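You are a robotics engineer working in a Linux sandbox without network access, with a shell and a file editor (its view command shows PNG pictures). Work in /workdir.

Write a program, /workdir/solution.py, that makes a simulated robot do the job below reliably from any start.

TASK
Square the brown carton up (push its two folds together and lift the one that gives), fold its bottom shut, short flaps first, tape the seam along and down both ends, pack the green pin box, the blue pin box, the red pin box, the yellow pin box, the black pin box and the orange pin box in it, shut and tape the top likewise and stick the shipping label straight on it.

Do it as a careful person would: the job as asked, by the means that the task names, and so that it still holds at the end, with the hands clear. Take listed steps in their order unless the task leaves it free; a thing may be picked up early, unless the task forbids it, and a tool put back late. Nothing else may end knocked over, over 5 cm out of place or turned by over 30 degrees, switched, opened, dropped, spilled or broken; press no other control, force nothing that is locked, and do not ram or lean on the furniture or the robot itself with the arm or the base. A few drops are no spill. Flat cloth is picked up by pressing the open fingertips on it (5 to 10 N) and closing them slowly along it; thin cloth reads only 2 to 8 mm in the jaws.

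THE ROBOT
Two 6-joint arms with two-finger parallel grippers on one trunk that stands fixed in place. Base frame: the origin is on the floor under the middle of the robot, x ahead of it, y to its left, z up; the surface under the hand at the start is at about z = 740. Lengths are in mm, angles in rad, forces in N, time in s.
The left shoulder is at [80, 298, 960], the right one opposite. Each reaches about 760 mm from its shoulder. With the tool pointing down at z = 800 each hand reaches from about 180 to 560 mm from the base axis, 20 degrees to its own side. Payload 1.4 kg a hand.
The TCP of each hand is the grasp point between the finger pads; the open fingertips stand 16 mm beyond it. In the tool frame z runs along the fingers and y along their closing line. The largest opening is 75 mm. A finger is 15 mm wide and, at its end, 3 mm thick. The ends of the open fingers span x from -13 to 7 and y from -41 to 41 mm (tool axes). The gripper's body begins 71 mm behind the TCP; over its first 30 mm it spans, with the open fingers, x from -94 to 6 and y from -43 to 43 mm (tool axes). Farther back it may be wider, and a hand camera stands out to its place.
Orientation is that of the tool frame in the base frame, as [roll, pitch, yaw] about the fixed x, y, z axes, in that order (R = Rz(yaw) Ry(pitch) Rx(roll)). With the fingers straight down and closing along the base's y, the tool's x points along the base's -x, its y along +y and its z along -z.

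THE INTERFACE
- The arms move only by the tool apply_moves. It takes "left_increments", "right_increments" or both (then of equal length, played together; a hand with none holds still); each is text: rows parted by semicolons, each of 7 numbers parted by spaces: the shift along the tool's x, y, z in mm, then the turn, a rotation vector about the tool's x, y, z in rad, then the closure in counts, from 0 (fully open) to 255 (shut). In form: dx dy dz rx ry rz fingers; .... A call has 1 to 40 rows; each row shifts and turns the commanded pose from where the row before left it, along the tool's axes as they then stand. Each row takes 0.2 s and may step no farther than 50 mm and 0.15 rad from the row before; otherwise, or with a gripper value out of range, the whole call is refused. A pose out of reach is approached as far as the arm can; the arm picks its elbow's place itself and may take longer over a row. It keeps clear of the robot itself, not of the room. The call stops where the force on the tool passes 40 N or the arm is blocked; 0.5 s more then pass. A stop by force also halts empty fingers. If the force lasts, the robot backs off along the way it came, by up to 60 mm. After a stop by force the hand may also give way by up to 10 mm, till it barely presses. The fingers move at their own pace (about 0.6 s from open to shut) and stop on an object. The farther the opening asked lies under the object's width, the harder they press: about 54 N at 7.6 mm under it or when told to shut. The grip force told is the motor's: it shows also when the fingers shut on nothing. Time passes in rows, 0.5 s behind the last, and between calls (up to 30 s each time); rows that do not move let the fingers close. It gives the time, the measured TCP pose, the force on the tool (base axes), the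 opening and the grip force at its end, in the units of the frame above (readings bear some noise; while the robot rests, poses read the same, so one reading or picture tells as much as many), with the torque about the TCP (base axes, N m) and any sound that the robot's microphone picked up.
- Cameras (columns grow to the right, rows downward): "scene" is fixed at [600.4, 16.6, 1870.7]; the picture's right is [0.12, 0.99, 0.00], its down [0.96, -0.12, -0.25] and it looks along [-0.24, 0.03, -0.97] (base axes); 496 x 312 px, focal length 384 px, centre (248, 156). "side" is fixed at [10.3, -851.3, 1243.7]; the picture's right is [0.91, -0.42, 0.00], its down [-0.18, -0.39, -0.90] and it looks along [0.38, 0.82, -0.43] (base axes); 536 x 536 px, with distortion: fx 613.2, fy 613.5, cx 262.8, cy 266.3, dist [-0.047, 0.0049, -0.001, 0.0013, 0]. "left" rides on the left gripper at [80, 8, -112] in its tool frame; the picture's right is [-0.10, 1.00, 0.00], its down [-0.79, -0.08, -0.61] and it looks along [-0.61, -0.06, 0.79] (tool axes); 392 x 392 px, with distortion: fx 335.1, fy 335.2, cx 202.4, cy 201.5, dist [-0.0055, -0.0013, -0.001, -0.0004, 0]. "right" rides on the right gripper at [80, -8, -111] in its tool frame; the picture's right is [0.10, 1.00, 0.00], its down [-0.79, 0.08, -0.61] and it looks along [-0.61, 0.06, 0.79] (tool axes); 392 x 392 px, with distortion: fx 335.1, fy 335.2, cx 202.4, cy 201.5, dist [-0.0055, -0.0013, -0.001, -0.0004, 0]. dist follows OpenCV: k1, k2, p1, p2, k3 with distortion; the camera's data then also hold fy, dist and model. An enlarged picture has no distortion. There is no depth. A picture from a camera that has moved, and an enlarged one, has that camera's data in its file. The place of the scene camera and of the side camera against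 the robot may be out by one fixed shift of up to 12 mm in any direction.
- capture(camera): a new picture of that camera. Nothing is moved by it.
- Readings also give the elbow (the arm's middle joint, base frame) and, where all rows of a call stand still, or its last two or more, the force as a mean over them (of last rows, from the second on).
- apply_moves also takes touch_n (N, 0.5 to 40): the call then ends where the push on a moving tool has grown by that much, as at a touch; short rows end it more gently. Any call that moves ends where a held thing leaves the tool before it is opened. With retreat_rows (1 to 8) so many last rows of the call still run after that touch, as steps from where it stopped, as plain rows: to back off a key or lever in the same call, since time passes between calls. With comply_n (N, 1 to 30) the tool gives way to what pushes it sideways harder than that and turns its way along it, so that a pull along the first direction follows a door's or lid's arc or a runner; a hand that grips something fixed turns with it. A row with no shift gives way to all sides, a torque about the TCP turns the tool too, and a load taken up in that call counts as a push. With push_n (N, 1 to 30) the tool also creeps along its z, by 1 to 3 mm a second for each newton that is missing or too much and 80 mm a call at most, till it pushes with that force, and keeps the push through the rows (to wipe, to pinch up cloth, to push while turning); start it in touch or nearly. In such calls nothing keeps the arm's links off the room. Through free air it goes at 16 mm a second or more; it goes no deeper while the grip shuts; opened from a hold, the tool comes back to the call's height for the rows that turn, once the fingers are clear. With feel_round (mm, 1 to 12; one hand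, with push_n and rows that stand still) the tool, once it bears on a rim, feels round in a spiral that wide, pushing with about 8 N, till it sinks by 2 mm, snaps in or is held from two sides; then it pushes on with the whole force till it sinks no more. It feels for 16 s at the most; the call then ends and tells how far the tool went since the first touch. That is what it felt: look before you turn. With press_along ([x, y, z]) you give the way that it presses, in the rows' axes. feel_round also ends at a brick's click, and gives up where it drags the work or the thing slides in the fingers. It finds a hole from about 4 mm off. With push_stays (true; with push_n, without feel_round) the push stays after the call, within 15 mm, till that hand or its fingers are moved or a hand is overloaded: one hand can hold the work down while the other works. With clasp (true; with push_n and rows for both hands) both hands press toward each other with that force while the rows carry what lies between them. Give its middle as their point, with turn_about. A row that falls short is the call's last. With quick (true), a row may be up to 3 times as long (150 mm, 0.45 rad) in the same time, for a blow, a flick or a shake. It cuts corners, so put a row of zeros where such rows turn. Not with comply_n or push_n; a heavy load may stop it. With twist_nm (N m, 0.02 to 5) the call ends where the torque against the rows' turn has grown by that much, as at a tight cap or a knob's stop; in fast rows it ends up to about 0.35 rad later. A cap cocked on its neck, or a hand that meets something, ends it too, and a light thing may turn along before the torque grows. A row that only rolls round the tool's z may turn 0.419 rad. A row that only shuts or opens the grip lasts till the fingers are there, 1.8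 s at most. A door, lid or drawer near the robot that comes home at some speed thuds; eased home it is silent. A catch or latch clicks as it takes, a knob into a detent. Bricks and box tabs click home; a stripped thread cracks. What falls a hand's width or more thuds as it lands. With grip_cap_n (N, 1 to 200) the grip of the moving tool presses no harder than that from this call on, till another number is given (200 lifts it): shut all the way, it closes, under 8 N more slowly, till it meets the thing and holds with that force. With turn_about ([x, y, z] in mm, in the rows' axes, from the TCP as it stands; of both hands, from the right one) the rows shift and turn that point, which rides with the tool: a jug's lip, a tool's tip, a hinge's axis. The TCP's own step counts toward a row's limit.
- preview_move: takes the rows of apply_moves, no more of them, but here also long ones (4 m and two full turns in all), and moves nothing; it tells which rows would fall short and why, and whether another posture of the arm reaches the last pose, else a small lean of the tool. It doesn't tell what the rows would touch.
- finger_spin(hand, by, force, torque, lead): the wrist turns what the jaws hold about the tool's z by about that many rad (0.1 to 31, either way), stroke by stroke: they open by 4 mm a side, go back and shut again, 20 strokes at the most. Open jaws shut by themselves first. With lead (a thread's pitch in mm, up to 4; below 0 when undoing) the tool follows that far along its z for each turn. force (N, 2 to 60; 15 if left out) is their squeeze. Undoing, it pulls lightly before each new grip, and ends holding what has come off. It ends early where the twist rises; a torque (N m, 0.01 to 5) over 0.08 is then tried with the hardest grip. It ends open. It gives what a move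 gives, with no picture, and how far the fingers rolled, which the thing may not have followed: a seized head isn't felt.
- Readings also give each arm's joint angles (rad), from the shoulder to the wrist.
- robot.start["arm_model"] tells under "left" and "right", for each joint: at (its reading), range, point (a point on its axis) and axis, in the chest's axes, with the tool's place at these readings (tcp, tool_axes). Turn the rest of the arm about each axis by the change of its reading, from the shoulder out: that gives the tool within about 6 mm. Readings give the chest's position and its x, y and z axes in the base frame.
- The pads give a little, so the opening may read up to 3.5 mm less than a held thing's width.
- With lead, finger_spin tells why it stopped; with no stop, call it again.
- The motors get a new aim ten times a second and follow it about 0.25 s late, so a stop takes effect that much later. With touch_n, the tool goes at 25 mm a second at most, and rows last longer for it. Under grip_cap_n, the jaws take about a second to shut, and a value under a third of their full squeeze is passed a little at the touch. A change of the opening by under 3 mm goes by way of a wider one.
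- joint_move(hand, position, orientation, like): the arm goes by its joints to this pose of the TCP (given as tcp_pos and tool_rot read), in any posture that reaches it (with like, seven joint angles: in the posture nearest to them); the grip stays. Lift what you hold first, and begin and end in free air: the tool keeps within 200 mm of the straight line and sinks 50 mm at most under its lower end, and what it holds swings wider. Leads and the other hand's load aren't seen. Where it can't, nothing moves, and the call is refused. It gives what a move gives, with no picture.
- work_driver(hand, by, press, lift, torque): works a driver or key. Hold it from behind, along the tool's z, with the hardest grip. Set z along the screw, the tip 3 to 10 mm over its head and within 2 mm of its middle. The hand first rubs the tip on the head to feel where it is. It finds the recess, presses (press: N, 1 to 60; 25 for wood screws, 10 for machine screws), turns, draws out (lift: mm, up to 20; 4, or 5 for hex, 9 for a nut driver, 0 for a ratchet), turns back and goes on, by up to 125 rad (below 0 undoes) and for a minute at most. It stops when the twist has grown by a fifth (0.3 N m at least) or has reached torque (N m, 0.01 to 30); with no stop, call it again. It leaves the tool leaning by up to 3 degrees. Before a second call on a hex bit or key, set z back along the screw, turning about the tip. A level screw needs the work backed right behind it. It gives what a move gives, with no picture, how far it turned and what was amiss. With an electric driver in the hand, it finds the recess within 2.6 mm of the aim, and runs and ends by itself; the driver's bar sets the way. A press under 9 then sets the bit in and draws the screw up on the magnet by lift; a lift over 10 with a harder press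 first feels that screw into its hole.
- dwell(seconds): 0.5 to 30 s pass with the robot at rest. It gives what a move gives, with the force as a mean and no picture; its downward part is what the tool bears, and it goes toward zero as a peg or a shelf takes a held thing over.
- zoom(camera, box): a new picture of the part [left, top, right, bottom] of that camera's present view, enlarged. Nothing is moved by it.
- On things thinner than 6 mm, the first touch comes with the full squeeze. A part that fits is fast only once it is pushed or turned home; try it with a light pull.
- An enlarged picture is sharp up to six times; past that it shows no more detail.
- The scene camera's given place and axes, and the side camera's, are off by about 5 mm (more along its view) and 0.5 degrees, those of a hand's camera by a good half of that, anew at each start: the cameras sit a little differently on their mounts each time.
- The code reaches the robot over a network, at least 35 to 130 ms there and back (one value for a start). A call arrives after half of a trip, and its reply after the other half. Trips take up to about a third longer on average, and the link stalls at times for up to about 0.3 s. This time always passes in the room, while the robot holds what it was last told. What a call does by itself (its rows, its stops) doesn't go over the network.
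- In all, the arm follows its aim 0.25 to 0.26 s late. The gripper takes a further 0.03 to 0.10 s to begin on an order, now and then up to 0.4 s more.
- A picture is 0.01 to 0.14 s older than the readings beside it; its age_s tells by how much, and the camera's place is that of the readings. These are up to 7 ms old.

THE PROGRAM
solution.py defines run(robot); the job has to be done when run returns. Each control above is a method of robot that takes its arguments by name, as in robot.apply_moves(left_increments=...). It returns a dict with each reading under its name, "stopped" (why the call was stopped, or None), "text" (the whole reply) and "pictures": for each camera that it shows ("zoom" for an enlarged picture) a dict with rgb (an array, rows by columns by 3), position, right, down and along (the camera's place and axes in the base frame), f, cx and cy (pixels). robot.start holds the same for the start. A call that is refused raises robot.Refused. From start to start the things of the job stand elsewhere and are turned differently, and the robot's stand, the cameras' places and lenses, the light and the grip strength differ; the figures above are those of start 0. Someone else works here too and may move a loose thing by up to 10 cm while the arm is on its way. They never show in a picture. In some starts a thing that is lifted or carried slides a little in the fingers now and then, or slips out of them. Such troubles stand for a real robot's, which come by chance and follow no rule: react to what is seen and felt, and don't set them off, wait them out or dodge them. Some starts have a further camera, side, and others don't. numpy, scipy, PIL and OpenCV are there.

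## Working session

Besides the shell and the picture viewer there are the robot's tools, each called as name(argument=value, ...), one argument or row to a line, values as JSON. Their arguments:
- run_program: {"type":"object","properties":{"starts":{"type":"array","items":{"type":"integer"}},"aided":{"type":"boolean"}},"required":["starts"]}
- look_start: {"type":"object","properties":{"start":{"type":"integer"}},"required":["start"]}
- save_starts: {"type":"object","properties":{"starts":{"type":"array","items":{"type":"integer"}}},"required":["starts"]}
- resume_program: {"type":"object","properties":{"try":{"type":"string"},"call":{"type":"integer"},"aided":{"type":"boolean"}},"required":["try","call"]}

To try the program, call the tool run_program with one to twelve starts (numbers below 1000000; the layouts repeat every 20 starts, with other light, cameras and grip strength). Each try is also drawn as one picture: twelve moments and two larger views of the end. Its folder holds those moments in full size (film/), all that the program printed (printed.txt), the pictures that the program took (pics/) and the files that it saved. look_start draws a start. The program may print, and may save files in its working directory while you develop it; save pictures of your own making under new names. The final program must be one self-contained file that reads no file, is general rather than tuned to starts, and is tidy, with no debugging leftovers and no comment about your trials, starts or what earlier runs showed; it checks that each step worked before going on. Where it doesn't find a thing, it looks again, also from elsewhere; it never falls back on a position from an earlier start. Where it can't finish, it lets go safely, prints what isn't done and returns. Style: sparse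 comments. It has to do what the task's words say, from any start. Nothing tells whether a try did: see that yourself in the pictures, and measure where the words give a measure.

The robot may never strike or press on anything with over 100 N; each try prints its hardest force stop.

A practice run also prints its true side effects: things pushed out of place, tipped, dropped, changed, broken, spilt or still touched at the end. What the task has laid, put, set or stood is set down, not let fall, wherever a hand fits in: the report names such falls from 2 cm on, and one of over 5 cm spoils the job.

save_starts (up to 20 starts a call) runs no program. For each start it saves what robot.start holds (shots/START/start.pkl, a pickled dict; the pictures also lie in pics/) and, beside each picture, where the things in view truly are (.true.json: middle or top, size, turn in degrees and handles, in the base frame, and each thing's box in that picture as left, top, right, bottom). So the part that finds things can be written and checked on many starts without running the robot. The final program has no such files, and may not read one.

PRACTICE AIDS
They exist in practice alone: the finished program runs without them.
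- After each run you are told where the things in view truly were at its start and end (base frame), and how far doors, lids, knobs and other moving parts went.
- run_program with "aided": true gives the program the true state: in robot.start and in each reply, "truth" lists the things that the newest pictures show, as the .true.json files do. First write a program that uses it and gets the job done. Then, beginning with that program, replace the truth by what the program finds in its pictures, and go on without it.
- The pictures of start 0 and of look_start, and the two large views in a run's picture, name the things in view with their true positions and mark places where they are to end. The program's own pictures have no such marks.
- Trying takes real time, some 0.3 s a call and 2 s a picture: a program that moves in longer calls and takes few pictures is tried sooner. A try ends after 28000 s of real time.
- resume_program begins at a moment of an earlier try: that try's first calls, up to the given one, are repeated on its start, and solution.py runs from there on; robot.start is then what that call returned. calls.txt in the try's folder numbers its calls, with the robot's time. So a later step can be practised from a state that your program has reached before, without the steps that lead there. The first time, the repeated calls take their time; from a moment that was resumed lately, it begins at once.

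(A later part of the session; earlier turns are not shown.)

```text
truly, at the start (base frame, mm): pin box middle [309.0, 196.0, 755.0], turned -140.0 degrees; brown carton inside top [215.0, -90.0, 823.0], turned -91.0 degrees; pin box middle [227.0, 318.0, 755.0], turned -71.0 degrees; pin box middle [266.0, 92.0, 755.0], turned 180.0 degrees; pin box middle [320.0, 297.0, 755.0], turned -46.0 degrees; pin box middle [427.0, 37.0, 755.0], turned 91.0 degrees; pin box middle [519.0, 273.0, 755.0], turned 84.0 degrees; shipping label middle [354.0, -628.0, 815.0], turned -90.0 degrees; brown carton left wall middle [257.0, -60.0, 748.0], turned to 2.0 degrees (shut 90.0, open 0.0); brown carton left bottom flap middle [172.0, -59.0, 748.0], turned to 0.0 degrees (shut 90.0, open 0.0); brown carton left top flap middle [342.0, -62.0, 748.0], turned to 0.0 degrees (shut 90.0, open 0.0); brown carton front top flap middle [346.0, -92.0, 742.0], turned to 0.0 degrees (shut 90.0, open 0.0); brown carton back wall middle [254.0, -250.0, 751.0], turned to 178.0 degrees (shut 90.0, open 0.0); brown carton back bottom flap middle [165.0, -249.0, 751.0], turned to 0.0 degrees (shut 90.0, open 0.0); brown carton back top flap middle [343.0, -252.0, 751.0], turned to 0.0 degrees (shut 90.0, open 0.0); brown carton right wall middle [254.0, -281.0, 745.0], turned to 2.0 degrees (shut 90.0, open 0.0)
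truly, at the end (base frame, mm): brown carton middle [310.0, 44.0, 742.0], turned -93.0 degrees; pin box middle [321.0, 191.0, 755.0], turned -158.0 degrees; brown carton inside top [268.0, 46.0, 823.0], turned -93.0 degrees; pin box middle [227.0, 318.0, 755.0], turned -71.0 degrees; pin box middle [407.0, 240.0, 755.0], turned -110.0 degrees; pin box middle [320.0, 297.0, 755.0], turned -46.0 degrees; pin box middle [411.0, 345.0, 755.0], turned -173.0 degrees; pin box middle [519.0, 273.0, 755.0], turned 84.0 degrees; shipping label middle [354.0, -628.0, 815.0], turned -90.0 degrees; label feeder middle [380.0, -627.0, 777.0], turned -90.0 degrees
truly, parts that move: brown carton left wall turns from 90 (shut) to 0 (open) degrees: 2 at the start, 2 to 99.6 on the way, 49.4 at the end; brown carton left bottom flap turns from 90 (shut) to 0 (open) degrees: 0 at the start, 0 to 0 on the way, 0 at the end; brown carton left top flap turns from 90 (shut) to 0 (open) degrees: 0 at the start, -1 to 0 on the way, -0.9 at the end; brown carton front top flap turns from 90 (shut) to 0 (open) degrees: 0 at the start, 0 to 0.1 on the way, 0.1 at the end; brown carton back wall turns from 90 (shut) to 0 (open) degrees: 178 at the start, 45 to 178 on the way, 130.6 at the end; brown carton back bottom flap turns from 90 (shut) to 0 (open) degrees: 0 at the start, 0 to 0 on the way, 0 at the end; brown carton back top flap turns from 90 (shut) to 0 (open) degrees: 0 at the start, 0 to 0 on the way, 0 at the end; brown carton right wall turns from 90 (shut) to 0 (open) degrees: 2 at the start, 2 to 135 on the way, 49.4 at the end

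start 12: the program ran to its end; ended at 1204 s after 701 calls; force stops 0; side effects: none; picture: runs/053_start12/film.png
truly, at the start (base frame, mm): brown carton middle [329.0, 134.0, 742.0], turned -94.0 degrees; pin box middle [259.0, 349.0, 755.0], turned -42.0 degrees; brown carton inside top [287.0, 137.0, 823.0], turned -94.0 degrees; pin box middle [303.0, 535.0, 755.0], turned -102.0 degrees; pin box middle [368.0, 302.0, 755.0], turned -172.0 degrees; pin box middle [379.0, 430.0, 755.0], turned 80.0 degrees; pin box middle [482.0, 370.0, 755.0], turned -17.0 degrees; pin box middle [530.0, 520.0, 755.0], turned -52.0 degrees; shipping label middle [376.0, -434.0, 815.0], turned -70.0 degrees; brown carton back bottom flap middle [230.0, -20.0, 751.0], turned to 0.0 degrees (shut 90.0, open 0.0); brown carton back wall middle [319.0, -25.0, 751.0], turned to 178.0 degrees (shut 90.0, open 0.0); brown carton front bottom flap middle [240.0, 140.0, 742.0], turned to 0.0 degrees (shut 90.0, open 0.0); brown carton left bottom flap middle [246.0, 169.0, 748.0], turned to 0.0 degrees (shut 90.0, open 0.0); brown carton left wall middle [331.0, 164.0, 748.0], turned to 2.0 degrees (shut 90.0, open 0.0); brown carton back top flap middle [407.0, -31.0, 751.0], turned to 0.0 degrees (shut 90.0, open 0.0); brown carton front top flap middle [417.0, 129.0, 742.0], turned to 0.0 degrees (shut 90.0, open 0.0)
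truly, at the end (base frame, mm): brown carton middle [418.0, -31.0, 790.0], turned -86.0 degrees; pin box middle [366.0, -3.0, 762.0], turned -87.0 degrees; brown carton inside top [336.0, -37.0, 748.0], turned -86.0 degrees; pin box middle [374.0, -103.0, 762.0], turned 96.0 degrees; pin box middle [311.0, -106.0, 762.0], turned 94.0 degrees; pin box middle [305.0, -28.0, 761.0], turned -83.0 degrees; pin box middle [369.0, -46.0, 792.0], turned -84.0 degrees; pin box middle [307.0, -51.0, 792.0], turned 95.0 degrees; shipping label middle [310.0, -37.0, 841.0], turned 4.0 degrees; label feeder middle [400.0, -425.0, 777.0], turned -69.0 degrees
truly, parts that move: brown carton back bottom flap turns from 90 (shut) to 0 (open) degrees: 0 at the start, -1 to 90.5 on the way, 90 at the end; brown carton back wall turns from 90 (shut) to 0 (open) degrees: 178 at the start, 45 to 178 on the way, 92.1 at the end; brown carton front bottom flap turns from 90 (shut) to 0 (open) degrees: 0 at the start, -5.2 to 90.4 on the way, 90 at the end; brown carton left bottom flap turns from 90 (shut) to 0 (open) degrees: 0 at the start, 0 to 172 on the way, 89.7 at the end; brown carton left wall turns from 90 (shut) to 0 (open) degrees: 2 at the start, 2 to 135 on the way, 87.9 at the end; brown carton back top flap turns from 90 (shut) to 0 (open) degrees: 0 at the start, -1.4 to 90.3 on the way, 90 at the end; brown carton front top flap turns from 90 (shut) to 0 (open) degrees: 0 at the start, -9.1 to 90.3 on the way, 90 at the end; brown carton left top flap turns from 90 (shut) to 0 (open) degrees: 0 at the start, 0 to 90 on the way, 89.7 at the end

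start 15: the program ran to its end; ended at 1264 s after 802 calls; force stops 5, the hardest at 40 N; side effects: none; picture: runs/053_start15/film.png
truly, at the start (base frame, mm): brown carton middle [321.0, -110.0, 742.0], turned -84.0 degrees; pin box middle [270.0, 356.0, 755.0], turned -1.0 degrees; brown carton inside top [279.0, -114.0, 823.0], turned -84.0 degrees; pin box middle [215.0, 266.0, 755.0], turned 0.0 degrees; pin box middle [366.0, 126.0, 755.0], turned -8.0 degrees; pin box middle [257.0, 178.0, 755.0], turned -174.0 degrees; pin box middle [545.0, 169.0, 755.0], turned 96.0 degrees; pin box middle [399.0, 295.0, 755.0], turned 83.0 degrees; shipping label middle [383.0, -643.0, 815.0], turned -77.0 degrees; brown carton left bottom flap middle [233.0, -89.0, 748.0], turned to 0.0 degrees (shut 90.0, open 0.0); brown carton left wall middle [318.0, -80.0, 748.0], turned to 2.0 degrees (shut 90.0, open 0.0); brown carton front bottom flap middle [233.0, -120.0, 742.0], turned to 0.0 degrees (shut 90.0, open 0.0); brown carton left top flap middle [402.0, -70.0, 748.0], turned to 0.0 degrees (shut 90.0, open 0.0); brown carton front top flap middle [409.0, -100.0, 742.0], turned to 0.0 degrees (shut 90.0, open 0.0); brown carton back bottom flap middle [250.0, -278.0, 751.0], turned to 0.0 degrees (shut 90.0, open 0.0); brown carton back wall middle [339.0, -269.0, 751.0], turned to 178.0 degrees (shut 90.0, open 0.0)
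truly, at the end (base frame, mm): brown carton middle [418.0, -34.0, 790.0], turned -89.0 degrees; pin box middle [367.0, -17.0, 761.0], turned -90.0 degrees; brown carton inside top [336.0, -35.0, 748.0], turned -89.0 degrees; pin box middle [305.0, -9.0, 762.0], turned -88.0 degrees; pin box middle [368.0, -104.0, 762.0], turned -87.0 degrees; pin box middle [307.0, -103.0, 762.0], turned 91.0 degrees; pin box middle [369.0, -51.0, 792.0], turned 92.0 degrees; pin box middle [305.0, -51.0, 792.0], turned 92.0 degrees; shipping label middle [308.0, -35.0, 840.0], turned -1.0 degrees; red tape gun middle [259.0, -543.0, 769.0], turned 34.0 degrees; label feeder middle [408.0, -637.0, 777.0], turned -77.0 degrees; brown carton right wall middle [338.0, -150.0, 790.0], turned to 87.6 degrees (shut 90.0, open 0.0); brown carton right top flap middle [336.0, -109.0, 834.0], turned to 89.8 degrees (shut 90.0, open 0.0)
truly, parts that move: brown carton left bottom flap turns from 90 (shut) to 0 (open) degrees: 0 at the start, 0 to 170.6 on the way, 89.7 at the end; brown carton left wall turns from 90 (shut) to 0 (open) degrees: 2 at the start, 2 to 101.5 on the way, 87.6 at the end; brown carton front bottom flap turns from 90 (shut) to 0 (open) degrees: 0 at the start, -9.9 to 90.5 on the way, 90 at the end; brown carton left top flap turns from 90 (shut) to 0 (open) degrees: 0 at the start, 0 to 90.7 on the way, 89.8 at the end; brown carton front top flap turns from 90 (shut) to 0 (open) degrees: 0 at the start, -3.8 to 90.3 on the way, 90 at the end; brown carton back bottom flap turns from 90 (shut) to 0 (open) degrees: 0 at the start, -1.5 to 90.5 on the way, 90 at the end; brown carton back wall turns from 90 (shut) to 0 (open) degrees: 178 at the start, 45 to 178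 on the way, 92.4 at the end; brown carton right bottom flap turns from 90 (shut) to 0 (open) degrees: -0 at the start, -0 to 172 on the way, 89.7 at the end

start 16: the program ran to its end; ended at 330 s after 203 calls; force stops 0; side effects: pk carton left is still touched; pk carton back is still touched; picture: runs/053_start16/film.png
truly, at the start (base frame, mm): brown carton middle [439.0, 57.0, 742.0], turned -100.0 degrees; pin box middle [323.0, 270.0, 755.0], turned 157.0 degrees; brown carton inside top [397.0, 65.0, 823.0], turned -100.0 degrees; pin box middle [353.0, 371.0, 755.0], turned 4.0 degrees; pin box middle [494.0, 281.0, 755.0], turned -87.0 degrees; pin box middle [464.0, 395.0, 755.0], turned -75.0 degrees; pin box middle [580.0, 313.0, 755.0], turned -66.0 degrees; pin box middle [566.0, 419.0, 755.0], turned 67.0 degrees; shipping label middle [511.0, -459.0, 815.0], turned -119.0 degrees; brown carton back bottom flap middle [324.0, -85.0, 751.0], turned to 0.0 degrees (shut 90.0, open 0.0); brown carton front bottom flap middle [351.0, 73.0, 742.0], turned to 0.0 degrees (shut 90.0, open 0.0); brown carton left bottom flap middle [360.0, 102.0, 748.0], turned to 0.0 degrees (shut 90.0, open 0.0); brown carton back wall middle [412.0, -100.0, 751.0], turned to 178.0 degrees (shut 90.0, open 0.0); brown carton left wall middle [444.0, 87.0, 748.0], turned to 2.0 degrees (shut 90.0, open 0.0); brown carton back top flap middle [499.0, -115.0, 751.0], turned to 0.0 degrees (shut 90.0, open 0.0); brown carton front top flap middle [526.0, 42.0, 742.0], turned to 0.0 degrees (shut 90.0, open 0.0)
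truly, at the end (base frame, mm): brown carton middle [412.0, 34.0, 742.0], turned -105.0 degrees; pin box middle [323.0, 270.0, 755.0], turned 157.0 degrees; brown carton inside top [372.0, 45.0, 824.0], turned -105.0 degrees; pin box middle [353.0, 371.0, 755.0], turned 4.0 degrees; pin box middle [494.0, 281.0, 755.0], turned -87.0 degrees; pin box middle [464.0, 395.0, 755.0], turned -75.0 degrees; pin box middle [580.0, 313.0, 755.0], turned -66.0 degrees; pin box middle [566.0, 419.0, 755.0], turned 67.0 degrees; shipping label middle [511.0, -459.0, 815.0], turned -119.0 degrees; brown carton right wall middle [363.0, -150.0, 744.0], turned to 2.0 degrees (shut 90.0, open 0.0); brown carton left wall middle [420.0, 63.0, 749.0], turned to 2.0 degrees (shut 90.0, open 0.0); brown carton left top flap middle [502.0, 42.0, 748.0], turned to 0.2 degrees (shut 90.0, open 0.0); brown carton back wall middle [371.0, -120.0, 751.0], turned to 178.0 degrees (shut 90.0, open 0.0); brown carton right bottom flap middle [281.0, -127.0, 745.0], turned to 0.6 degrees (shut 90.0, open 0.0); brown carton back top flap middle [457.0, -143.0, 751.0], turned to 0.3 degrees (shut 90.0, open 0.0); brown carton left bottom flap middle [338.0, 85.0, 749.0], turned to -0.5 degrees (shut 90.0, open 0.0)
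truly, parts that move: brown carton back bottom flap turns from 90 (shut) to 0 (open) degrees: 0 at the start, -0.4 to 0 on the way, -0.3 at the end; brown carton front bottom flap turns from 90 (shut) to 0 (open) degrees: 0 at the start, 0 to 0.9 on the way, 0.8 at the end; brown carton left bottom flap turns from 90 (shut) to 0 (open) degrees: 0 at the start, -0.5 to 0.2 on the way, -0.5 at the end; brown carton back wall turns from 90 (shut) to 0 (open) degrees: 178 at the start, 177.8 to 178 on the way, 178 at the end; brown carton left wall turns from 90 (shut) to 0 (open) degrees: 2 at the start, 2 to 2.2 on the way, 2 at the end; brown carton back top flap turns from 90 (shut) to 0 (open) degrees: 0 at the start, 0 to 0.4 on the way, 0.3 at the end; brown carton front top flap turns from 90 (shut) to 0 (open) degrees: 0 at the start, 0 to 0.4 on the way, 0 at the end; brown carton left top flap turns from 90 (shut) to 0 (open) degrees: 0 at the start, 0 to 0.3 on the way, 0.2 at the end

start 17: the program ran to its end; ended at 1153 s after 712 calls; force stops 0; side effects: none; picture: runs/053_start17/film.png
truly, at the start (base frame, mm): pin box middle [384.0, 397.0, 755.0], turned -110.0 degrees; brown carton inside top [433.0, 35.0, 823.0], turned -90.0 degrees; pin box middle [500.0, 363.0, 755.0], turned 173.0 degrees; pin box middle [514.0, 260.0, 755.0], turned -16.0 degrees; pin box middle [482.0, 434.0, 755.0], turned -168.0 degrees; pin box middle [636.0, 250.0, 755.0], turned 83.0 degrees; pin box middle [616.0, 351.0, 755.0], turned 25.0 degrees; shipping label middle [475.0, -495.0, 815.0], turned -90.0 degrees; brown carton front bottom flap middle [386.0, 35.0, 742.0], turned to 0.0 degrees (shut 90.0, open 0.0); brown carton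 left bottom flap middle [390.0, 65.0, 748.0], turned to 0.0 degrees (shut 90.0, open 0.0); brown carton back bottom flap middle [386.0, -125.0, 751.0], turned to 0.0 degrees (shut 90.0, open 0.0); brown carton right bottom flap middle [390.0, -155.0, 745.0], turned to -0.0 degrees (shut 90.0, open 0.0); brown carton left wall middle [475.0, 65.0, 748.0], turned to 2.0 degrees (shut 90.0, open 0.0); brown carton back wall middle [475.0, -125.0, 751.0], turned to 178.0 degrees (shut 90.0, open 0.0); brown carton right wall middle [475.0, -155.0, 745.0], turned to 2.0 degrees (shut 90.0, open 0.0); brown carton left top flap middle [560.0, 65.0, 748.0], turned to 0.0 degrees (shut 90.0, open 0.0)
truly, at the end (base frame, mm): brown carton middle [507.0, -22.0, 790.0], turned -85.0 degrees; pin box middle [465.0, -94.0, 762.0], turned 97.0 degrees; brown carton inside top [426.0, -30.0, 748.0], turned -85.0 degrees; pin box middle [405.0, -103.0, 762.0], turned 97.0 degrees; pin box middle [456.0, -17.0, 761.0], turned -84.0 degrees; pin box middle [398.0, -25.0, 761.0], turned 97.0 degrees; pin box middle [459.0, -39.0, 792.0], turned 96.0 degrees; pin box middle [399.0, -47.0, 792.0], turned -84.0 degrees; shipping label middle [389.0, -28.0, 840.0], turned 5.0 degrees; label feeder middle [501.0, -495.0, 777.0], turned -90.0 degrees
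truly, parts that move: brown carton front bottom flap turns from 90 (shut) to 0 (open) degrees: 0 at the start, -5.5 to 90.4 on the way, 90 at the end; brown carton left bottom flap turns from 90 (shut) to 0 (open) degrees: 0 at the start, 0 to 167.5 on the way, 89.7 at the end; brown carton back bottom flap turns from 90 (shut) to 0 (open) degrees: 0 at the start, -1.7 to 90.4 on the way, 90 at the end; brown carton right bottom flap turns from 90 (shut) to 0 (open) degrees: -0 at the start, -0 to 172 on the way, 89.7 at the end; brown carton left wall turns from 90 (shut) to 0 (open) degrees: 2 at the start, 2 to 101.1 on the way, 88.2 at the end; brown carton back wall turns from 90 (shut) to 0 (open) degrees: 178 at the start, 45 to 178 on the way, 91.8 at the end; brown carton right wall turns from 90 (shut) to 0 (open) degrees: 2 at the start, 2 to 135 on the way, 88.2 at the end; brown carton left top flap turns from 90 (shut) to 0 (open) degrees: 0 at the start, 0 to 90.3 on the way, 89.7 at the end

start 18: the program ran to its end; ended at 1208 s after 724 calls; force stops 0; side effects: none; picture: runs/053_start18/film.png
truly, at the start (base frame, mm): brown carton middle [333.0, -2.0, 742.0], turned -82.0 degrees; pin box middle [403.0, 298.0, 755.0], turned 89.0 degrees; brown carton inside top [291.0, -9.0, 823.0], turned -82.0 degrees; pin box middle [320.0, 313.0, 755.0], turned 94.0 degrees; pin box middle [349.0, 167.0, 755.0], turned 89.0 degrees; pin box middle [649.0, 244.0, 755.0], turned -137.0 degrees; pin box middle [534.0, 225.0, 755.0], turned 160.0 degrees; pin box middle [504.0, 388.0, 755.0], turned 53.0 degrees; shipping label middle [375.0, -577.0, 815.0], turned -106.0 degrees; brown carton left bottom flap middle [245.0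, 15.0, 748.0], turned to 0.0 degrees (shut 90.0, open 0.0); brown carton front bottom flap middle [245.0, -15.0, 742.0], turned to 0.0 degrees (shut 90.0, open 0.0); brown carton left wall middle [329.0, 27.0, 748.0], turned to 2.0 degrees (shut 90.0, open 0.0); brown carton back bottom flap middle [268.0, -174.0, 751.0], turned to 0.0 degrees (shut 90.0, open 0.0); brown carton back wall middle [356.0, -161.0, 751.0], turned to 178.0 degrees (shut 90.0, open 0.0); brown carton right bottom flap middle [277.0, -203.0, 745.0], turned to -0.0 degrees (shut 90.0, open 0.0); brown carton left top flap middle [413.0, 40.0, 748.0], turned to 0.0 degrees (shut 90.0, open 0.0)
truly, at the end (base frame, mm): brown carton middle [458.0, -36.0, 790.0], turned -87.0 degrees; pin box middle [414.0, -102.0, 762.0], turned 94.0 degrees; brown carton inside top [377.0, -39.0, 748.0], turned -87.0 degrees; pin box middle [350.0, -105.0, 762.0], turned 91.0 degrees; pin box middle [405.0, -22.0, 761.0], turned 93.0 degrees; pin box middle [342.0, -27.0, 761.0], turned 94.0 degrees; pin box middle [413.0, -57.0, 792.0], turned 93.0 degrees; pin box middle [353.0, -58.0, 792.0], turned -88.0 degrees; shipping label middle [348.0, -28.0, 840.0], turned 1.0 degrees; label feeder middle [400.0, -585.0, 777.0], turned -106.0 degrees; red tape gun middle [463.0, -396.0, 769.0], turned 10.0 degrees
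truly, parts that move: brown carton left bottom flap turns from 90 (shut) to 0 (open) degrees: 0 at the start, 0 to 172 on the way, 89.7 at the end; brown carton front bottom flap turns from 90 (shut) to 0 (open) degrees: 0 at the start, -5.3 to 90.5 on the way, 90 at the end; brown carton left wall turns from 90 (shut) to 0 (open) degrees: 2 at the start, 2 to 101.5 on the way, 89.4 at the end; brown carton back bottom flap turns from 90 (shut) to 0 (open) degrees: 0 at the start, -1.4 to 90.5 on the way, 90 at the end; brown carton back wall turns from 90 (shut) to 0 (open) degrees: 178 at the start, 45 to 178 on the way, 90.6 at the end; brown carton right bottom flap turns from 90 (shut) to 0 (open) degrees: -0 at the start, -0 to 172 on the way, 89.7 at the end; brown carton left top flap turns from 90 (shut) to 0 (open) degrees: 0 at the start, 0 to 90 on the way, 89.7 at the end; brown carton front top flap turns from 90 (shut) to 0 (open) degrees: 0 at the start, -8.1 to 90.3 on the way, 90 at the end
```

```bash
cd /workdir; for k in 0 1 2 4 7 9 10 12 15 16 17 18; do echo "== $k"; grep -E "GAVE|failed|STOP|TEXT|Error|Refused|SOUND" runs/053_start$k/log.txt | grep -v "snap" | cut -c1-190 | head -24; tail -1 runs/053_start$k/log.txt | cut -c1-150; done
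```

```text
== 0
211s #120 failed the carton was not found as it should stand C[280, -12, 802] yaw-77 tilt24 backW=122 leftW=58 box[315, 317, 755]t0 box[355, 459, 755]t0 box[409, 238, 755]t0 box[507, 438, 75
237s #132 failed the carton was not found as it should stand C[282, -12, 802] yaw-77 tilt24 backW=122 leftW=58 box[315, 317, 755]t0 box[355, 459, 755]t0 box[409, 238, 755]t0 box[507, 438, 75
262s #144 failed the carton was not found as it should stand C[330, -28, 742] yaw-98 tilt0 backW=127 leftW=53 rightW=53 box[315, 317, 755]t0 box[355, 459, 755]t0 box[409, 238, 755]t0 box[507
GAVE UP in stand_inverted the carton was not found as it should stand
262s #146 failed end C[330, -28, 742] yaw-98 tilt0 backW=127 leftW=53 rightW=53 box[315, 317, 755]t0 box[355, 459, 755]t0 box[409, 238, 755]t0 box[507, 438, 755]t0 box[525, 305, 755]t0 box[6
262s #146 failed end C[330, -28, 742] yaw-98 tilt0 backW=127 leftW=53 rightW=53 box[315, 317, 755]t0 box[355, 459, 755]t0 box[409, 238, 755]t0 box[507
== 1
   TEXT 119 right hand out of reach, approached as far as the arm can: row 1 (row 1: the arm can't take that pose from this posture; short by 0.0 mm and 0.052 rad)
219s #130 failed the carton was not found as it should stand C[356, -40, 742] yaw-85 tilt0 backW=108 leftW=72 rightW=72 box[650, 338, 755]t0 box[545, 404, 755]t0 box[345, 230, 755]t0 box[310
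239s #142 failed the carton was not found as it should stand C[356, -40, 742] yaw-85 tilt0 backW=108 leftW=72 rightW=72 box[650, 338, 755]t0 box[545, 404, 755]t0 box[345, 230, 755]t0 box[310
260s #154 failed the carton was not found as it should stand C[356, -40, 742] yaw-85 tilt0 backW=108 leftW=72 rightW=72 box[650, 338, 755]t0 box[545, 404, 755]t0 box[345, 230, 755]t0 box[310
GAVE UP in fold_bottom_shorts the carton was not found as it should stand
260s #156 failed end C[356, -40, 742] yaw-85 tilt0 backW=108 leftW=72 rightW=72 box[650, 338, 755]t0 box[545, 404, 755]t0 box[345, 230, 755]t0 box[310, 333, 755]t0 box[515, 269, 755]t0 box[4
260s #156 failed end C[356, -40, 742] yaw-85 tilt0 backW=108 leftW=72 rightW=72 box[650, 338, 755]t0 box[545, 404, 755]t0 box[345, 230, 755]t0 box[310
== 2
   TEXT 37 right hand out of reach, approached as far as the arm can: row 4 (row 4: the arm would meet the robot's body; short by 9.0 mm and 0.0 rad)
   TEXT 38 right hand out of reach, approached as far as the arm can: row 1 (row 1: the arm would meet the robot's body; short by 8.0 mm and 0.0 rad)
   TEXT 39 right hand out of reach, approached as far as the arm can: row 1 (row 1: the arm would meet the robot's body; short by 8.0 mm and 0.0 rad)
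226s #135 failed the short flaps do not stay down C[323, -4, 742] yaw-88 tilt0 gun[170, -522, 769] yaw-5 tilt0 rightW=59 box[251, 233, 755]t0 box[357, 432, 755]t0 box[336, 225, 755]t0 box[23
250s #152 failed the short flaps do not stay down C[323, 12, 742] yaw-90 tilt0 gun[170, -522, 769] yaw-5 tilt0 box[251, 233, 755]t0 box[357, 432, 755]t0 box[336, 225, 755]t0 box[234, 397, 75
289s #174 failed the carton was not found as it should stand C[325, 29, 742] yaw-94 tilt0 backW=128 leftW=52 rightW=52 box[251, 233, 755]t0 box[357, 432, 755]t0 box[336, 225, 755]t0 box[234,
GAVE UP in fold_bottom_shorts the carton was not found as it should stand
289s #176 failed end C[325, 29, 742] yaw-94 tilt0 backW=128 leftW=52 rightW=52 box[251, 233, 755]t0 box[357, 432, 755]t0 box[336, 225, 755]t0 box[234, 397, 755]t0 box[459, 279, 755]t0 box[47
289s #176 failed end C[325, 29, 742] yaw-94 tilt0 backW=128 leftW=52 rightW=52 box[251, 233, 755]t0 box[357, 432, 755]t0 box[336, 225, 755]t0 box[234,
== 4
   TEXT 212 right hand out of reach, approached as far as the arm can: row 1 (row 1: the arm would meet the robot's body; short by 3.0 mm and 0.0 rad)
   TEXT 213 right hand out of reach, approached as far as the arm can: row 1 (row 1: the arm would meet the robot's body; short by 17.0 mm and 0.105 rad)
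   TEXT 214 right hand out of reach, approached as far as the arm can: row 1 (row 1: the arm would meet the robot's body; short by 11.0 mm and 0.07 rad)
   TEXT 215 right hand out of reach, approached as far as the arm can: row 1 (row 1: the arm would meet the robot's body; short by 5.0 mm and 0.0 rad)
   TEXT 216 right hand out of reach, approached as far as the arm can: row 1 (row 1: the arm would meet the robot's body; short by 6.0 mm and 0.0 rad)
   TEXT 217 right hand out of reach, approached as far as the arm can: row 1 (row 1: the arm would meet the robot's body; short by 5.0 mm and 0.0 rad)
408s #231 failed the tape did not come off in one piece C[254, -216, 869] yaw-59 tilt90 gun[284, -98, 1087] yaw175 tilt82 lbf=96 rbf=94 box[208, 188, 755]t0 box[288, 354, 755]t0 box[319, 183
   TEXT 301 right hand out of reach, approached as far as the arm can: row 3 (row 3: the arm would meet the robot's body; short by 6.0 mm and 0.0 rad)
   TEXT 302 right hand out of reach, approached as far as the arm can: row 1 (row 1: the arm would meet the robot's body; short by 6.0 mm and 0.0 rad)
   TEXT 303 right hand out of reach, approached as far as the arm can: row 1 (row 1: the arm would meet the robot's body; short by 5.0 mm and 0.0 rad)
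561s #317 failed the tape did not come off in one piece C[257, -212, 869] yaw-59 tilt90 gun[275, -89, 1126] yaw-66 tilt89 lbf=95 rbf=94 box[208, 188, 755]t0 box[288, 354, 755]t0 box[319, 183
   TEXT 388 right hand out of reach, approached as far as the arm can: row 4 (row 4: the arm would meet the robot's body; short by 5.0 mm and 0.0 rad)
   TEXT 389 right hand out of reach, approached as far as the arm can: row 1 (row 1: the arm would meet the robot's body; short by 6.0 mm and 0.0 rad)
   TEXT 390 right hand out of reach, approached as far as the arm can: row 1 (row 1: the arm would meet the robot's body; short by 5.0 mm and 0.0 rad)
717s #404 failed the tape did not come off in one piece C[260, -212, 869] yaw-58 tilt90 gun[278, -85, 1131] yaw-65 tilt89 lbf=95 rbf=94 box[208, 188, 755]t0 box[288, 354, 755]t0 box[319, 183
   TEXT 473 right hand out of reach, approached as far as the arm can: row 3 (row 3: the arm would meet the robot's body; short by 5.0 mm and 0.0 rad)
   TEXT 474 right hand out of reach, approached as far as the arm can: row 1 (row 1: the arm would meet the robot's body; short by 5.0 mm and 0.0 rad)
872s #489 failed the tape did not come off in one piece C[261, -209, 869] yaw-58 tilt90 gun[274, -88, 1109] yaw-78 tilt88 lbf=95 rbf=94 box[208, 188, 755]t0 box[288, 354, 755]t0 box[319, 183
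   TEXT 562 right hand out of reach, approached as far as the arm can: row 3 (row 3: the arm would meet the robot's body; short by 5.0 mm and 0.0 rad)
   TEXT 563 right hand out of reach, approached as far as the arm can: row 1 (row 1: the arm would meet the robot's body; short by 5.0 mm and 0.0 rad)
1032s #578 failed the tape did not come off in one piece C[263, -207, 869] yaw-58 tilt90 gun[272, -81, 1109] yaw-70 tilt89 lbf=95 rbf=94 box[208, 188, 755]t0 box[288, 354, 755]t0 box[319, 18
GAVE UP in seal_bottom the tape did not come off in one piece
1032s #580 failed end C[263, -207, 869] yaw-58 tilt90 gun[272, -81, 1109] yaw-70 tilt89 lbf=95 rbf=94 box[208, 188, 755]t0 box[288, 354, 755]t0 box[319, 183, 755]t0 box[529, 258, 755]t0 box[
1032s #580 failed end C[263, -207, 869] yaw-58 tilt90 gun[272, -81, 1109] yaw-70 tilt89 lbf=95 rbf=94 box[208, 188, 755]t0 box[288, 354, 755]t0 box[31
== 7
652s #381 failed the pin box does not go into its place C[415, -13, 790] yaw-53 tilt90 box[416, -97, 762]t0 box[364, -30, 761]t4 box[325, -59, 941]t19 box[337, 275, 755]t0 box[484, 204, 755]
743s #438 failed the pin box does not go into its place C[415, -13, 790] yaw-53 tilt90 box[416, -97, 762]t0 box[364, -30, 761]t4 box[322, -71, 761]t4 box[356, -100, 946]t2 box[484, 204, 755]
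796s #472 failed the pin box does not go into its place C[415, -13, 790] yaw-53 tilt90 box[416, -97, 762]t0 box[364, -30, 761]t4 box[323, -71, 761]t4 box[354, -100, 951]t3 box[484, 204, 755]
   STOP 501 stopped in row 16 (left hand): the force on the tool changed by as muc [0.3, 0.1, 1.2] [-0.5, -0.1, -0.2]
847s #505 failed the pin box does not go into its place C[415, -13, 790] yaw-53 tilt90 box[416, -97, 762]t0 box[365, -30, 761]t4 box[325, -74, 761]t4 box[347, -91, 949]t4 box[484, 204, 755]t
898s #540 failed the pin box does not go into its place C[415, -13, 790] yaw-53 tilt90 box[416, -97, 762]t0 box[365, -30, 761]t4 box[326, -75, 761]t3 box[355, -101, 946]t3 box[484, 204, 755]
GAVE UP in pack the pin box does not go into its place
898s #542 failed end C[415, -13, 790] yaw-53 tilt90 box[416, -97, 762]t0 box[365, -30, 761]t4 box[326, -75, 761]t3 box[355, -101, 946]t3 box[484, 204, 755]t0 box[426, 346, 755]t0
898s #542 failed end C[415, -13, 790] yaw-53 tilt90 box[416, -97, 762]t0 box[365, -30, 761]t4 box[326, -75, 761]t3 box[355, -101, 946]t3 box[484, 204,
== 9
   TEXT 37 right hand out of reach, approached as far as the arm can: row 4 (row 4: the arm would meet the robot's body; short by 5.0 mm and 0.0 rad)
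   TEXT 38 right hand out of reach, approached as far as the arm can: row 1 (row 1: the arm would meet the robot's body; short by 4.0 mm and 0.0 rad)
   TEXT 39 right hand out of reach, approached as far as the arm can: row 1 (row 1: the arm would meet the robot's body; short by 5.0 mm and 0.0 rad)
227s #123 failed the carton was not found as it should stand C[306, -88, 742] yaw-82 tilt0 backW=96 leftW=84 rightW=84 box[315, 465, 755]t0 box[385, 287, 755]t0 box[436, 457, 755]t0 box[298,
   STOP 130 stopped in row 2 (right hand): the force on the tool passed its limit  [0.0, -0.1, -2.4] [-0.5, -0.1, 1.0]
   TEXT 130 left hand out of reach, approached as far as the arm can: row 2 (row 2: the arm would meet the robot's body; short by 16.0 mm and 0.0 rad)
242s #132 failed stopped in row 2 (right hand): the force on the tool passed its limit at 44 N (the reading C[306, -88, 742] yaw-82 tilt0 backW=96 leftW=84 box[315, 465, 755]t0 box[385, 287,
   STOP 141 stopped in row 2 (right hand): the force on the tool passed its limit  [0.3, -0.2, -0.7] [-1.0, 0.6, 4.2]
   TEXT 141 left hand out of reach, approached as far as the arm can: row 1 (row 1: the arm would meet the robot's body; short by 3.0 mm and 0.0 rad)
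263s #143 failed stopped in row 2 (right hand): the force on the tool passed its limit at 42 N (the reading C[306, -88, 742] yaw-82 tilt0 backW=96 leftW=84 box[315, 465, 755]t0 box[385, 287,
GAVE UP in stand_inverted stopped in row 2 (right hand): the force on the tool passed its limit at 42 N (the readings are from after the stop); the commanded pose is now the measured one
263s #145 failed end C[306, -88, 742] yaw-82 tilt0 backW=96 leftW=84 box[315, 465, 755]t0 box[385, 287, 755]t0 box[436, 457, 755]t0 box[298, 385, 755]t0 box[248, 297, 755]t0 box[521, 387, 75
263s #145 failed end C[306, -88, 742] yaw-82 tilt0 backW=96 leftW=84 box[315, 465, 755]t0 box[385, 287, 755]t0 box[436, 457, 755]t0 box[298, 385, 755]
== 10
276s #172 failed the short flaps do not stay down C[310, 38, 742] yaw-94 tilt0 box[321, 187, 755]t0 box[227, 318, 755]t0 box[407, 240, 755]t0 box[320, 297, 755]t0 box[411, 345, 755]t0 box[51
298s #189 failed the short flaps do not stay down C[310, 43, 742] yaw-93 tilt0 box[321, 191, 755]t0 box[227, 318, 755]t0 box[407, 240, 755]t0 box[320, 297, 755]t0 box[411, 345, 755]t0 box[51
322s #207 failed the short flaps do not stay down C[310, 44, 742] yaw-93 tilt0 box[321, 191, 755]t0 box[227, 318, 755]t0 box[407, 240, 755]t0 box[320, 297, 755]t0 box[411, 345, 755]t0 box[51
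GAVE UP in fold_bottom_shorts the short flaps do not stay down
322s #209 failed end C[310, 44, 742] yaw-93 tilt0 box[321, 191, 755]t0 box[227, 318, 755]t0 box[407, 240, 755]t0 box[320, 297, 755]t0 box[411, 345, 755]t0 box[519, 273, 755]t0
322s #209 failed end C[310, 44, 742] yaw-93 tilt0 box[321, 191, 755]t0 box[227, 318, 755]t0 box[407, 240, 755]t0 box[320, 297, 755]t0 box[411, 345, 75
== 12
   STOP 401 stopped in row 14 (left hand): the held thing left the tool; the comma [2.2, -0.1, 1.0] [0.6, 0.1, 0.7]
   SOUND 401 ['heard: thud']
705s #403 failed stopped in row 14 (left hand): the held thing left the tool; the commanded pose is now the C[402, -6, 790] yaw-52 tilt90 box[343, -12, 762]t0 box[406, -91, 762]t0 box[356, -
886s #511 failed the near flap does not lie flat C[431, -50, 790] yaw-46 tilt90 btf=82 box[373, -61, 762]t0 box[443, -134, 762]t0 box[396, -176, 762]t0 box[341, -118, 761]t4 box[403, -93, 79
CHECKPOINT return_gun call 701 t 1203.8
== 15
   STOP 75 stopped in row 8 (left hand): the force on the tool passed its limit a [0.4, -0.1, 0.4] [0.5, -1.3, -0.2]
114s #77 failed stopped in row 8 (left hand): the force on the tool passed its limit at 40 N (the readings C[322, -116, 743] yaw-83 tilt0 backW=178 box[270, 356, 755]t0 box[215, 266, 755]t0 
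   STOP 90 stopped in row 7 (left hand): the force on the tool passed its limit a [-0.5, 0.5, 0.3] [-0.1, 0.6, -0.2]
140s #92 failed stopped in row 7 (left hand): the force on the tool passed its limit at 40 N (the readings C[318, -105, 742] yaw-84 tilt0 backW=178 box[270, 356, 755]t0 box[215, 266, 755]t0 
   STOP 105 stopped in row 6 (left hand): the force on the tool passed its limit a [0.1, 0.3, 0.4] [-0.3, 0.3, -0.5]
167s #107 failed stopped in row 6 (left hand): the force on the tool passed its limit at 40 N (the readings C[317, -100, 742] yaw-84 tilt0 backW=178 box[270, 356, 755]t0 box[215, 266, 755]t0
   STOP 120 stopped in row 6 (left hand): the force on the tool passed its limit a [0.1, -0.3, 0.6] [0.0, 0.9, 0.3]
192s #122 failed stopped in row 6 (left hand): the force on the tool passed its limit at 40 N (the readings C[317, -100, 742] yaw-84 tilt0 backW=178 box[270, 356, 755]t0 box[215, 266, 755]t0
   TEXT 355 left hand out of reach, approached as far as the arm can: row 1 (row 1: the arm can't take that pose from this posture; short by 0.0 mm and 0.07 rad)
   STOP 392 stopped in row 3 (left hand): the held thing left the tool; the comman [-0.2, 0.4, -0.5] [-0.3, -0.5, -0.2]
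650s #394 failed stopped in row 3 (left hand): the held thing left the tool; the commanded pose is now the  C[399, 0, 790] yaw-53 tilt90 gun[273, -536, 769] yaw35 tilt0 box[348, -17, 761]t4 
772s #484 failed the pin box does not go into its place C[408, -7, 790] yaw-55 tilt90 box[355, -21, 761]t4 box[301, -50, 762]t0 box[407, -94, 762]t0 box[344, -94, 947]t3 box[545, 169, 755]t0
834s #528 failed the black pin box slipped from the fingers C[409, -9, 790] yaw-55 tilt90 gun[273, -536, 769] yaw35 tilt0 box[356, -22, 761]t4 box[300, -50, 762]t0 box[407, -95, 762]t0 box[3
   STOP 529 stopped in row 1 (left hand): the held thing left the tool; the comman [-0.1, 0.4, -0.8] [0.8, -0.7, -0.2]
   STOP 766 stopped in row 2 (left hand): the force on the tool passed its limit a [0.2, -0.1, 0.1] [-0.2, 0.0, 0.8]
1218s #768 failed stopped in row 2 (left hand): the force on the tool passed its limit at 40 N (the readings C[418, -34, 790] yaw-89 tilt90 box[367, -17, 761]t4 box[305, -9, 762]t5 box[368, 
1243s #785 failed the label was not found C[418, -34, 790] yaw-89 tilt90 gun[259, -543, 769] yaw34 tilt0 box[367, -17, 761]t4 box[305, -9, 762]t5 box[368, -104, 762]t0 box[307, -103, 762]t0 
1263s #800 failed the label was not found C[418, -34, 790] yaw-89 tilt90 gun[259, -543, 769] yaw34 tilt0 box[367, -17, 761]t4 box[305, -9, 762]t5 box[368, -104, 762]t0 box[307, -103, 762]t0 
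GAVE UP in stick_label the label was not found
1263s #802 failed end C[418, -34, 790] yaw-89 tilt90 gun[259, -543, 769] yaw34 tilt0 box[367, -17, 761]t4 box[305, -9, 762]t5 box[368, -104, 762]t0 box[307, -103, 762]t0 box[369, -51, 792]t1
1263s #802 failed end C[418, -34, 790] yaw-89 tilt90 gun[259, -543, 769] yaw34 tilt0 box[367, -17, 761]t4 box[305, -9, 762]t5 box[368, -104, 762]t0 bo
== 16
   STOP 72 stopped in row 3 (right hand): the arm was blocked; the commanded pose [-0.4, 0.4, 0.8] [0.9, -0.2, 0.0]
128s #74 failed stopped in row 3 (right hand): the arm was blocked; the commanded pose is now the measured C[429, 60, 742] yaw-99 tilt0 backW=178 box[323, 270, 755]t0 box[353, 371, 755]t0 bo
   STOP 92 stopped in row 3 (right hand): the arm was blocked; the commanded pose [0.0, 0.9, 0.2] [0.1, 0.1, 0.3]
159s #94 failed stopped in row 3 (right hand): the arm was blocked; the commanded pose is now the measured C[428, 57, 742] yaw-101 tilt0 backW=178 box[323, 270, 755]t0 box[353, 371, 755]t0 b
   STOP 111 stopped in row 3 (right hand): the arm was blocked; the commanded pose [0.5, 1.0, 0.6] [0.2, -0.8, -0.9]
189s #113 failed stopped in row 3 (right hand): the arm was blocked; the commanded pose is now the measured C[427, 56, 742] yaw-102 tilt0 backW=178 box[323, 270, 755]t0 box[353, 371, 755]t0 
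   STOP 130 stopped in row 3 (right hand): the arm was blocked; the commanded pose [0.2, -0.3, 0.5] [-0.2, -0.2, 0.7]
219s #132 failed stopped in row 3 (right hand): the arm was blocked; the commanded pose is now the measured C[429, 53, 742] yaw-103 tilt0 backW=178 box[323, 270, 755]t0 box[353, 371, 755]t0 
   STOP 151 stopped in row 3 (right hand): the arm was blocked; the commanded pose [-0.1, -0.1, 1.1] [-0.6, -0.5, 0.2]
250s #153 failed stopped in row 3 (right hand): the arm was blocked; the commanded pose is now the measured C[429, 52, 742] yaw-104 tilt0 backW=178 box[323, 270, 755]t0 box[353, 371, 755]t0 
   STOP 178 stopped in row 3 (right hand): the arm was blocked; the commanded pose [-0.3, -0.3, 0.2] [0.1, -0.5, -0.7]
296s #180 failed stopped in row 3 (right hand): the arm was blocked; the commanded pose is now the measured C[414, 44, 742] yaw-103 tilt0 backW=178 box[323, 270, 755]t0 box[353, 371, 755]t0 
   STOP 199 stopped in row 3 (right hand): the arm was blocked; the commanded pose [-0.6, 1.4, 0.9] [0.6, -0.2, -0.2]
329s #201 failed stopped in row 3 (right hand): the arm was blocked; the commanded pose is now the measured C[412, 35, 742] yaw-105 tilt0 backW=178 box[323, 270, 755]t0 box[353, 371, 755]t0 
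GAVE UP in square stopped in row 3 (right hand): the arm was blocked; the commanded pose is now the measured one
329s #203 failed end C[412, 34, 742] yaw-105 tilt0 backW=178 box[323, 270, 755]t0 box[353, 371, 755]t0 box[494, 281, 755]t0 box[464, 395, 755]t0 box[580, 313, 755]t0 box[566, 419, 755]t0
329s #203 failed end C[412, 34, 742] yaw-105 tilt0 backW=178 box[323, 270, 755]t0 box[353, 371, 755]t0 box[494, 281, 755]t0 box[464, 395, 755]t0 box[5
== 17
   STOP 125 stopped in row 1 (left hand): the held thing left the tool; the comman [-2.1, 1.9, 0.1] [0.7, -1.5, 0.7]
   STOP 126 stopped in row 2 (left hand): the held thing left the tool; the comman [0.6, -2.8, 1.1] [0.2, 0.6, 1.4]
   STOP 433 stopped in row 2 (left hand): the held thing left the tool; the comman [-0.7, 0.0, 0.2] [0.3, 0.0, -0.4]
710s #435 failed stopped in row 2 (left hand): the held thing left the tool; the commanded pose is now the  C[479, 128, 790] yaw-34 tilt90 gun[380, -391, 769] yaw45 tilt0 box[508, 49, 762]t0
CHECKPOINT return_gun call 712 t 1153.1
== 18
   STOP 131 stopped in row 1 (right hand): the held thing left the tool; the comma [-1.1, 1.4, 0.0] [0.1, -1.1, -0.7]
635s #368 failed the pin box does not go into its place C[442, 33, 790] yaw-45 tilt90 box[453, -47, 762]t0 box[410, -94, 762]t0 box[390, -2, 942]t20 box[649, 244, 755]t0 box[534, 225, 755]t0
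680s #400 failed the pin box does not go into its place C[442, 33, 790] yaw-45 tilt90 box[453, -47, 762]t0 box[410, -94, 762]t0 box[389, -1, 939]t20 box[649, 244, 755]t0 box[534, 225, 755]t0
CHECKPOINT return_gun call 724 t 1207.4
```

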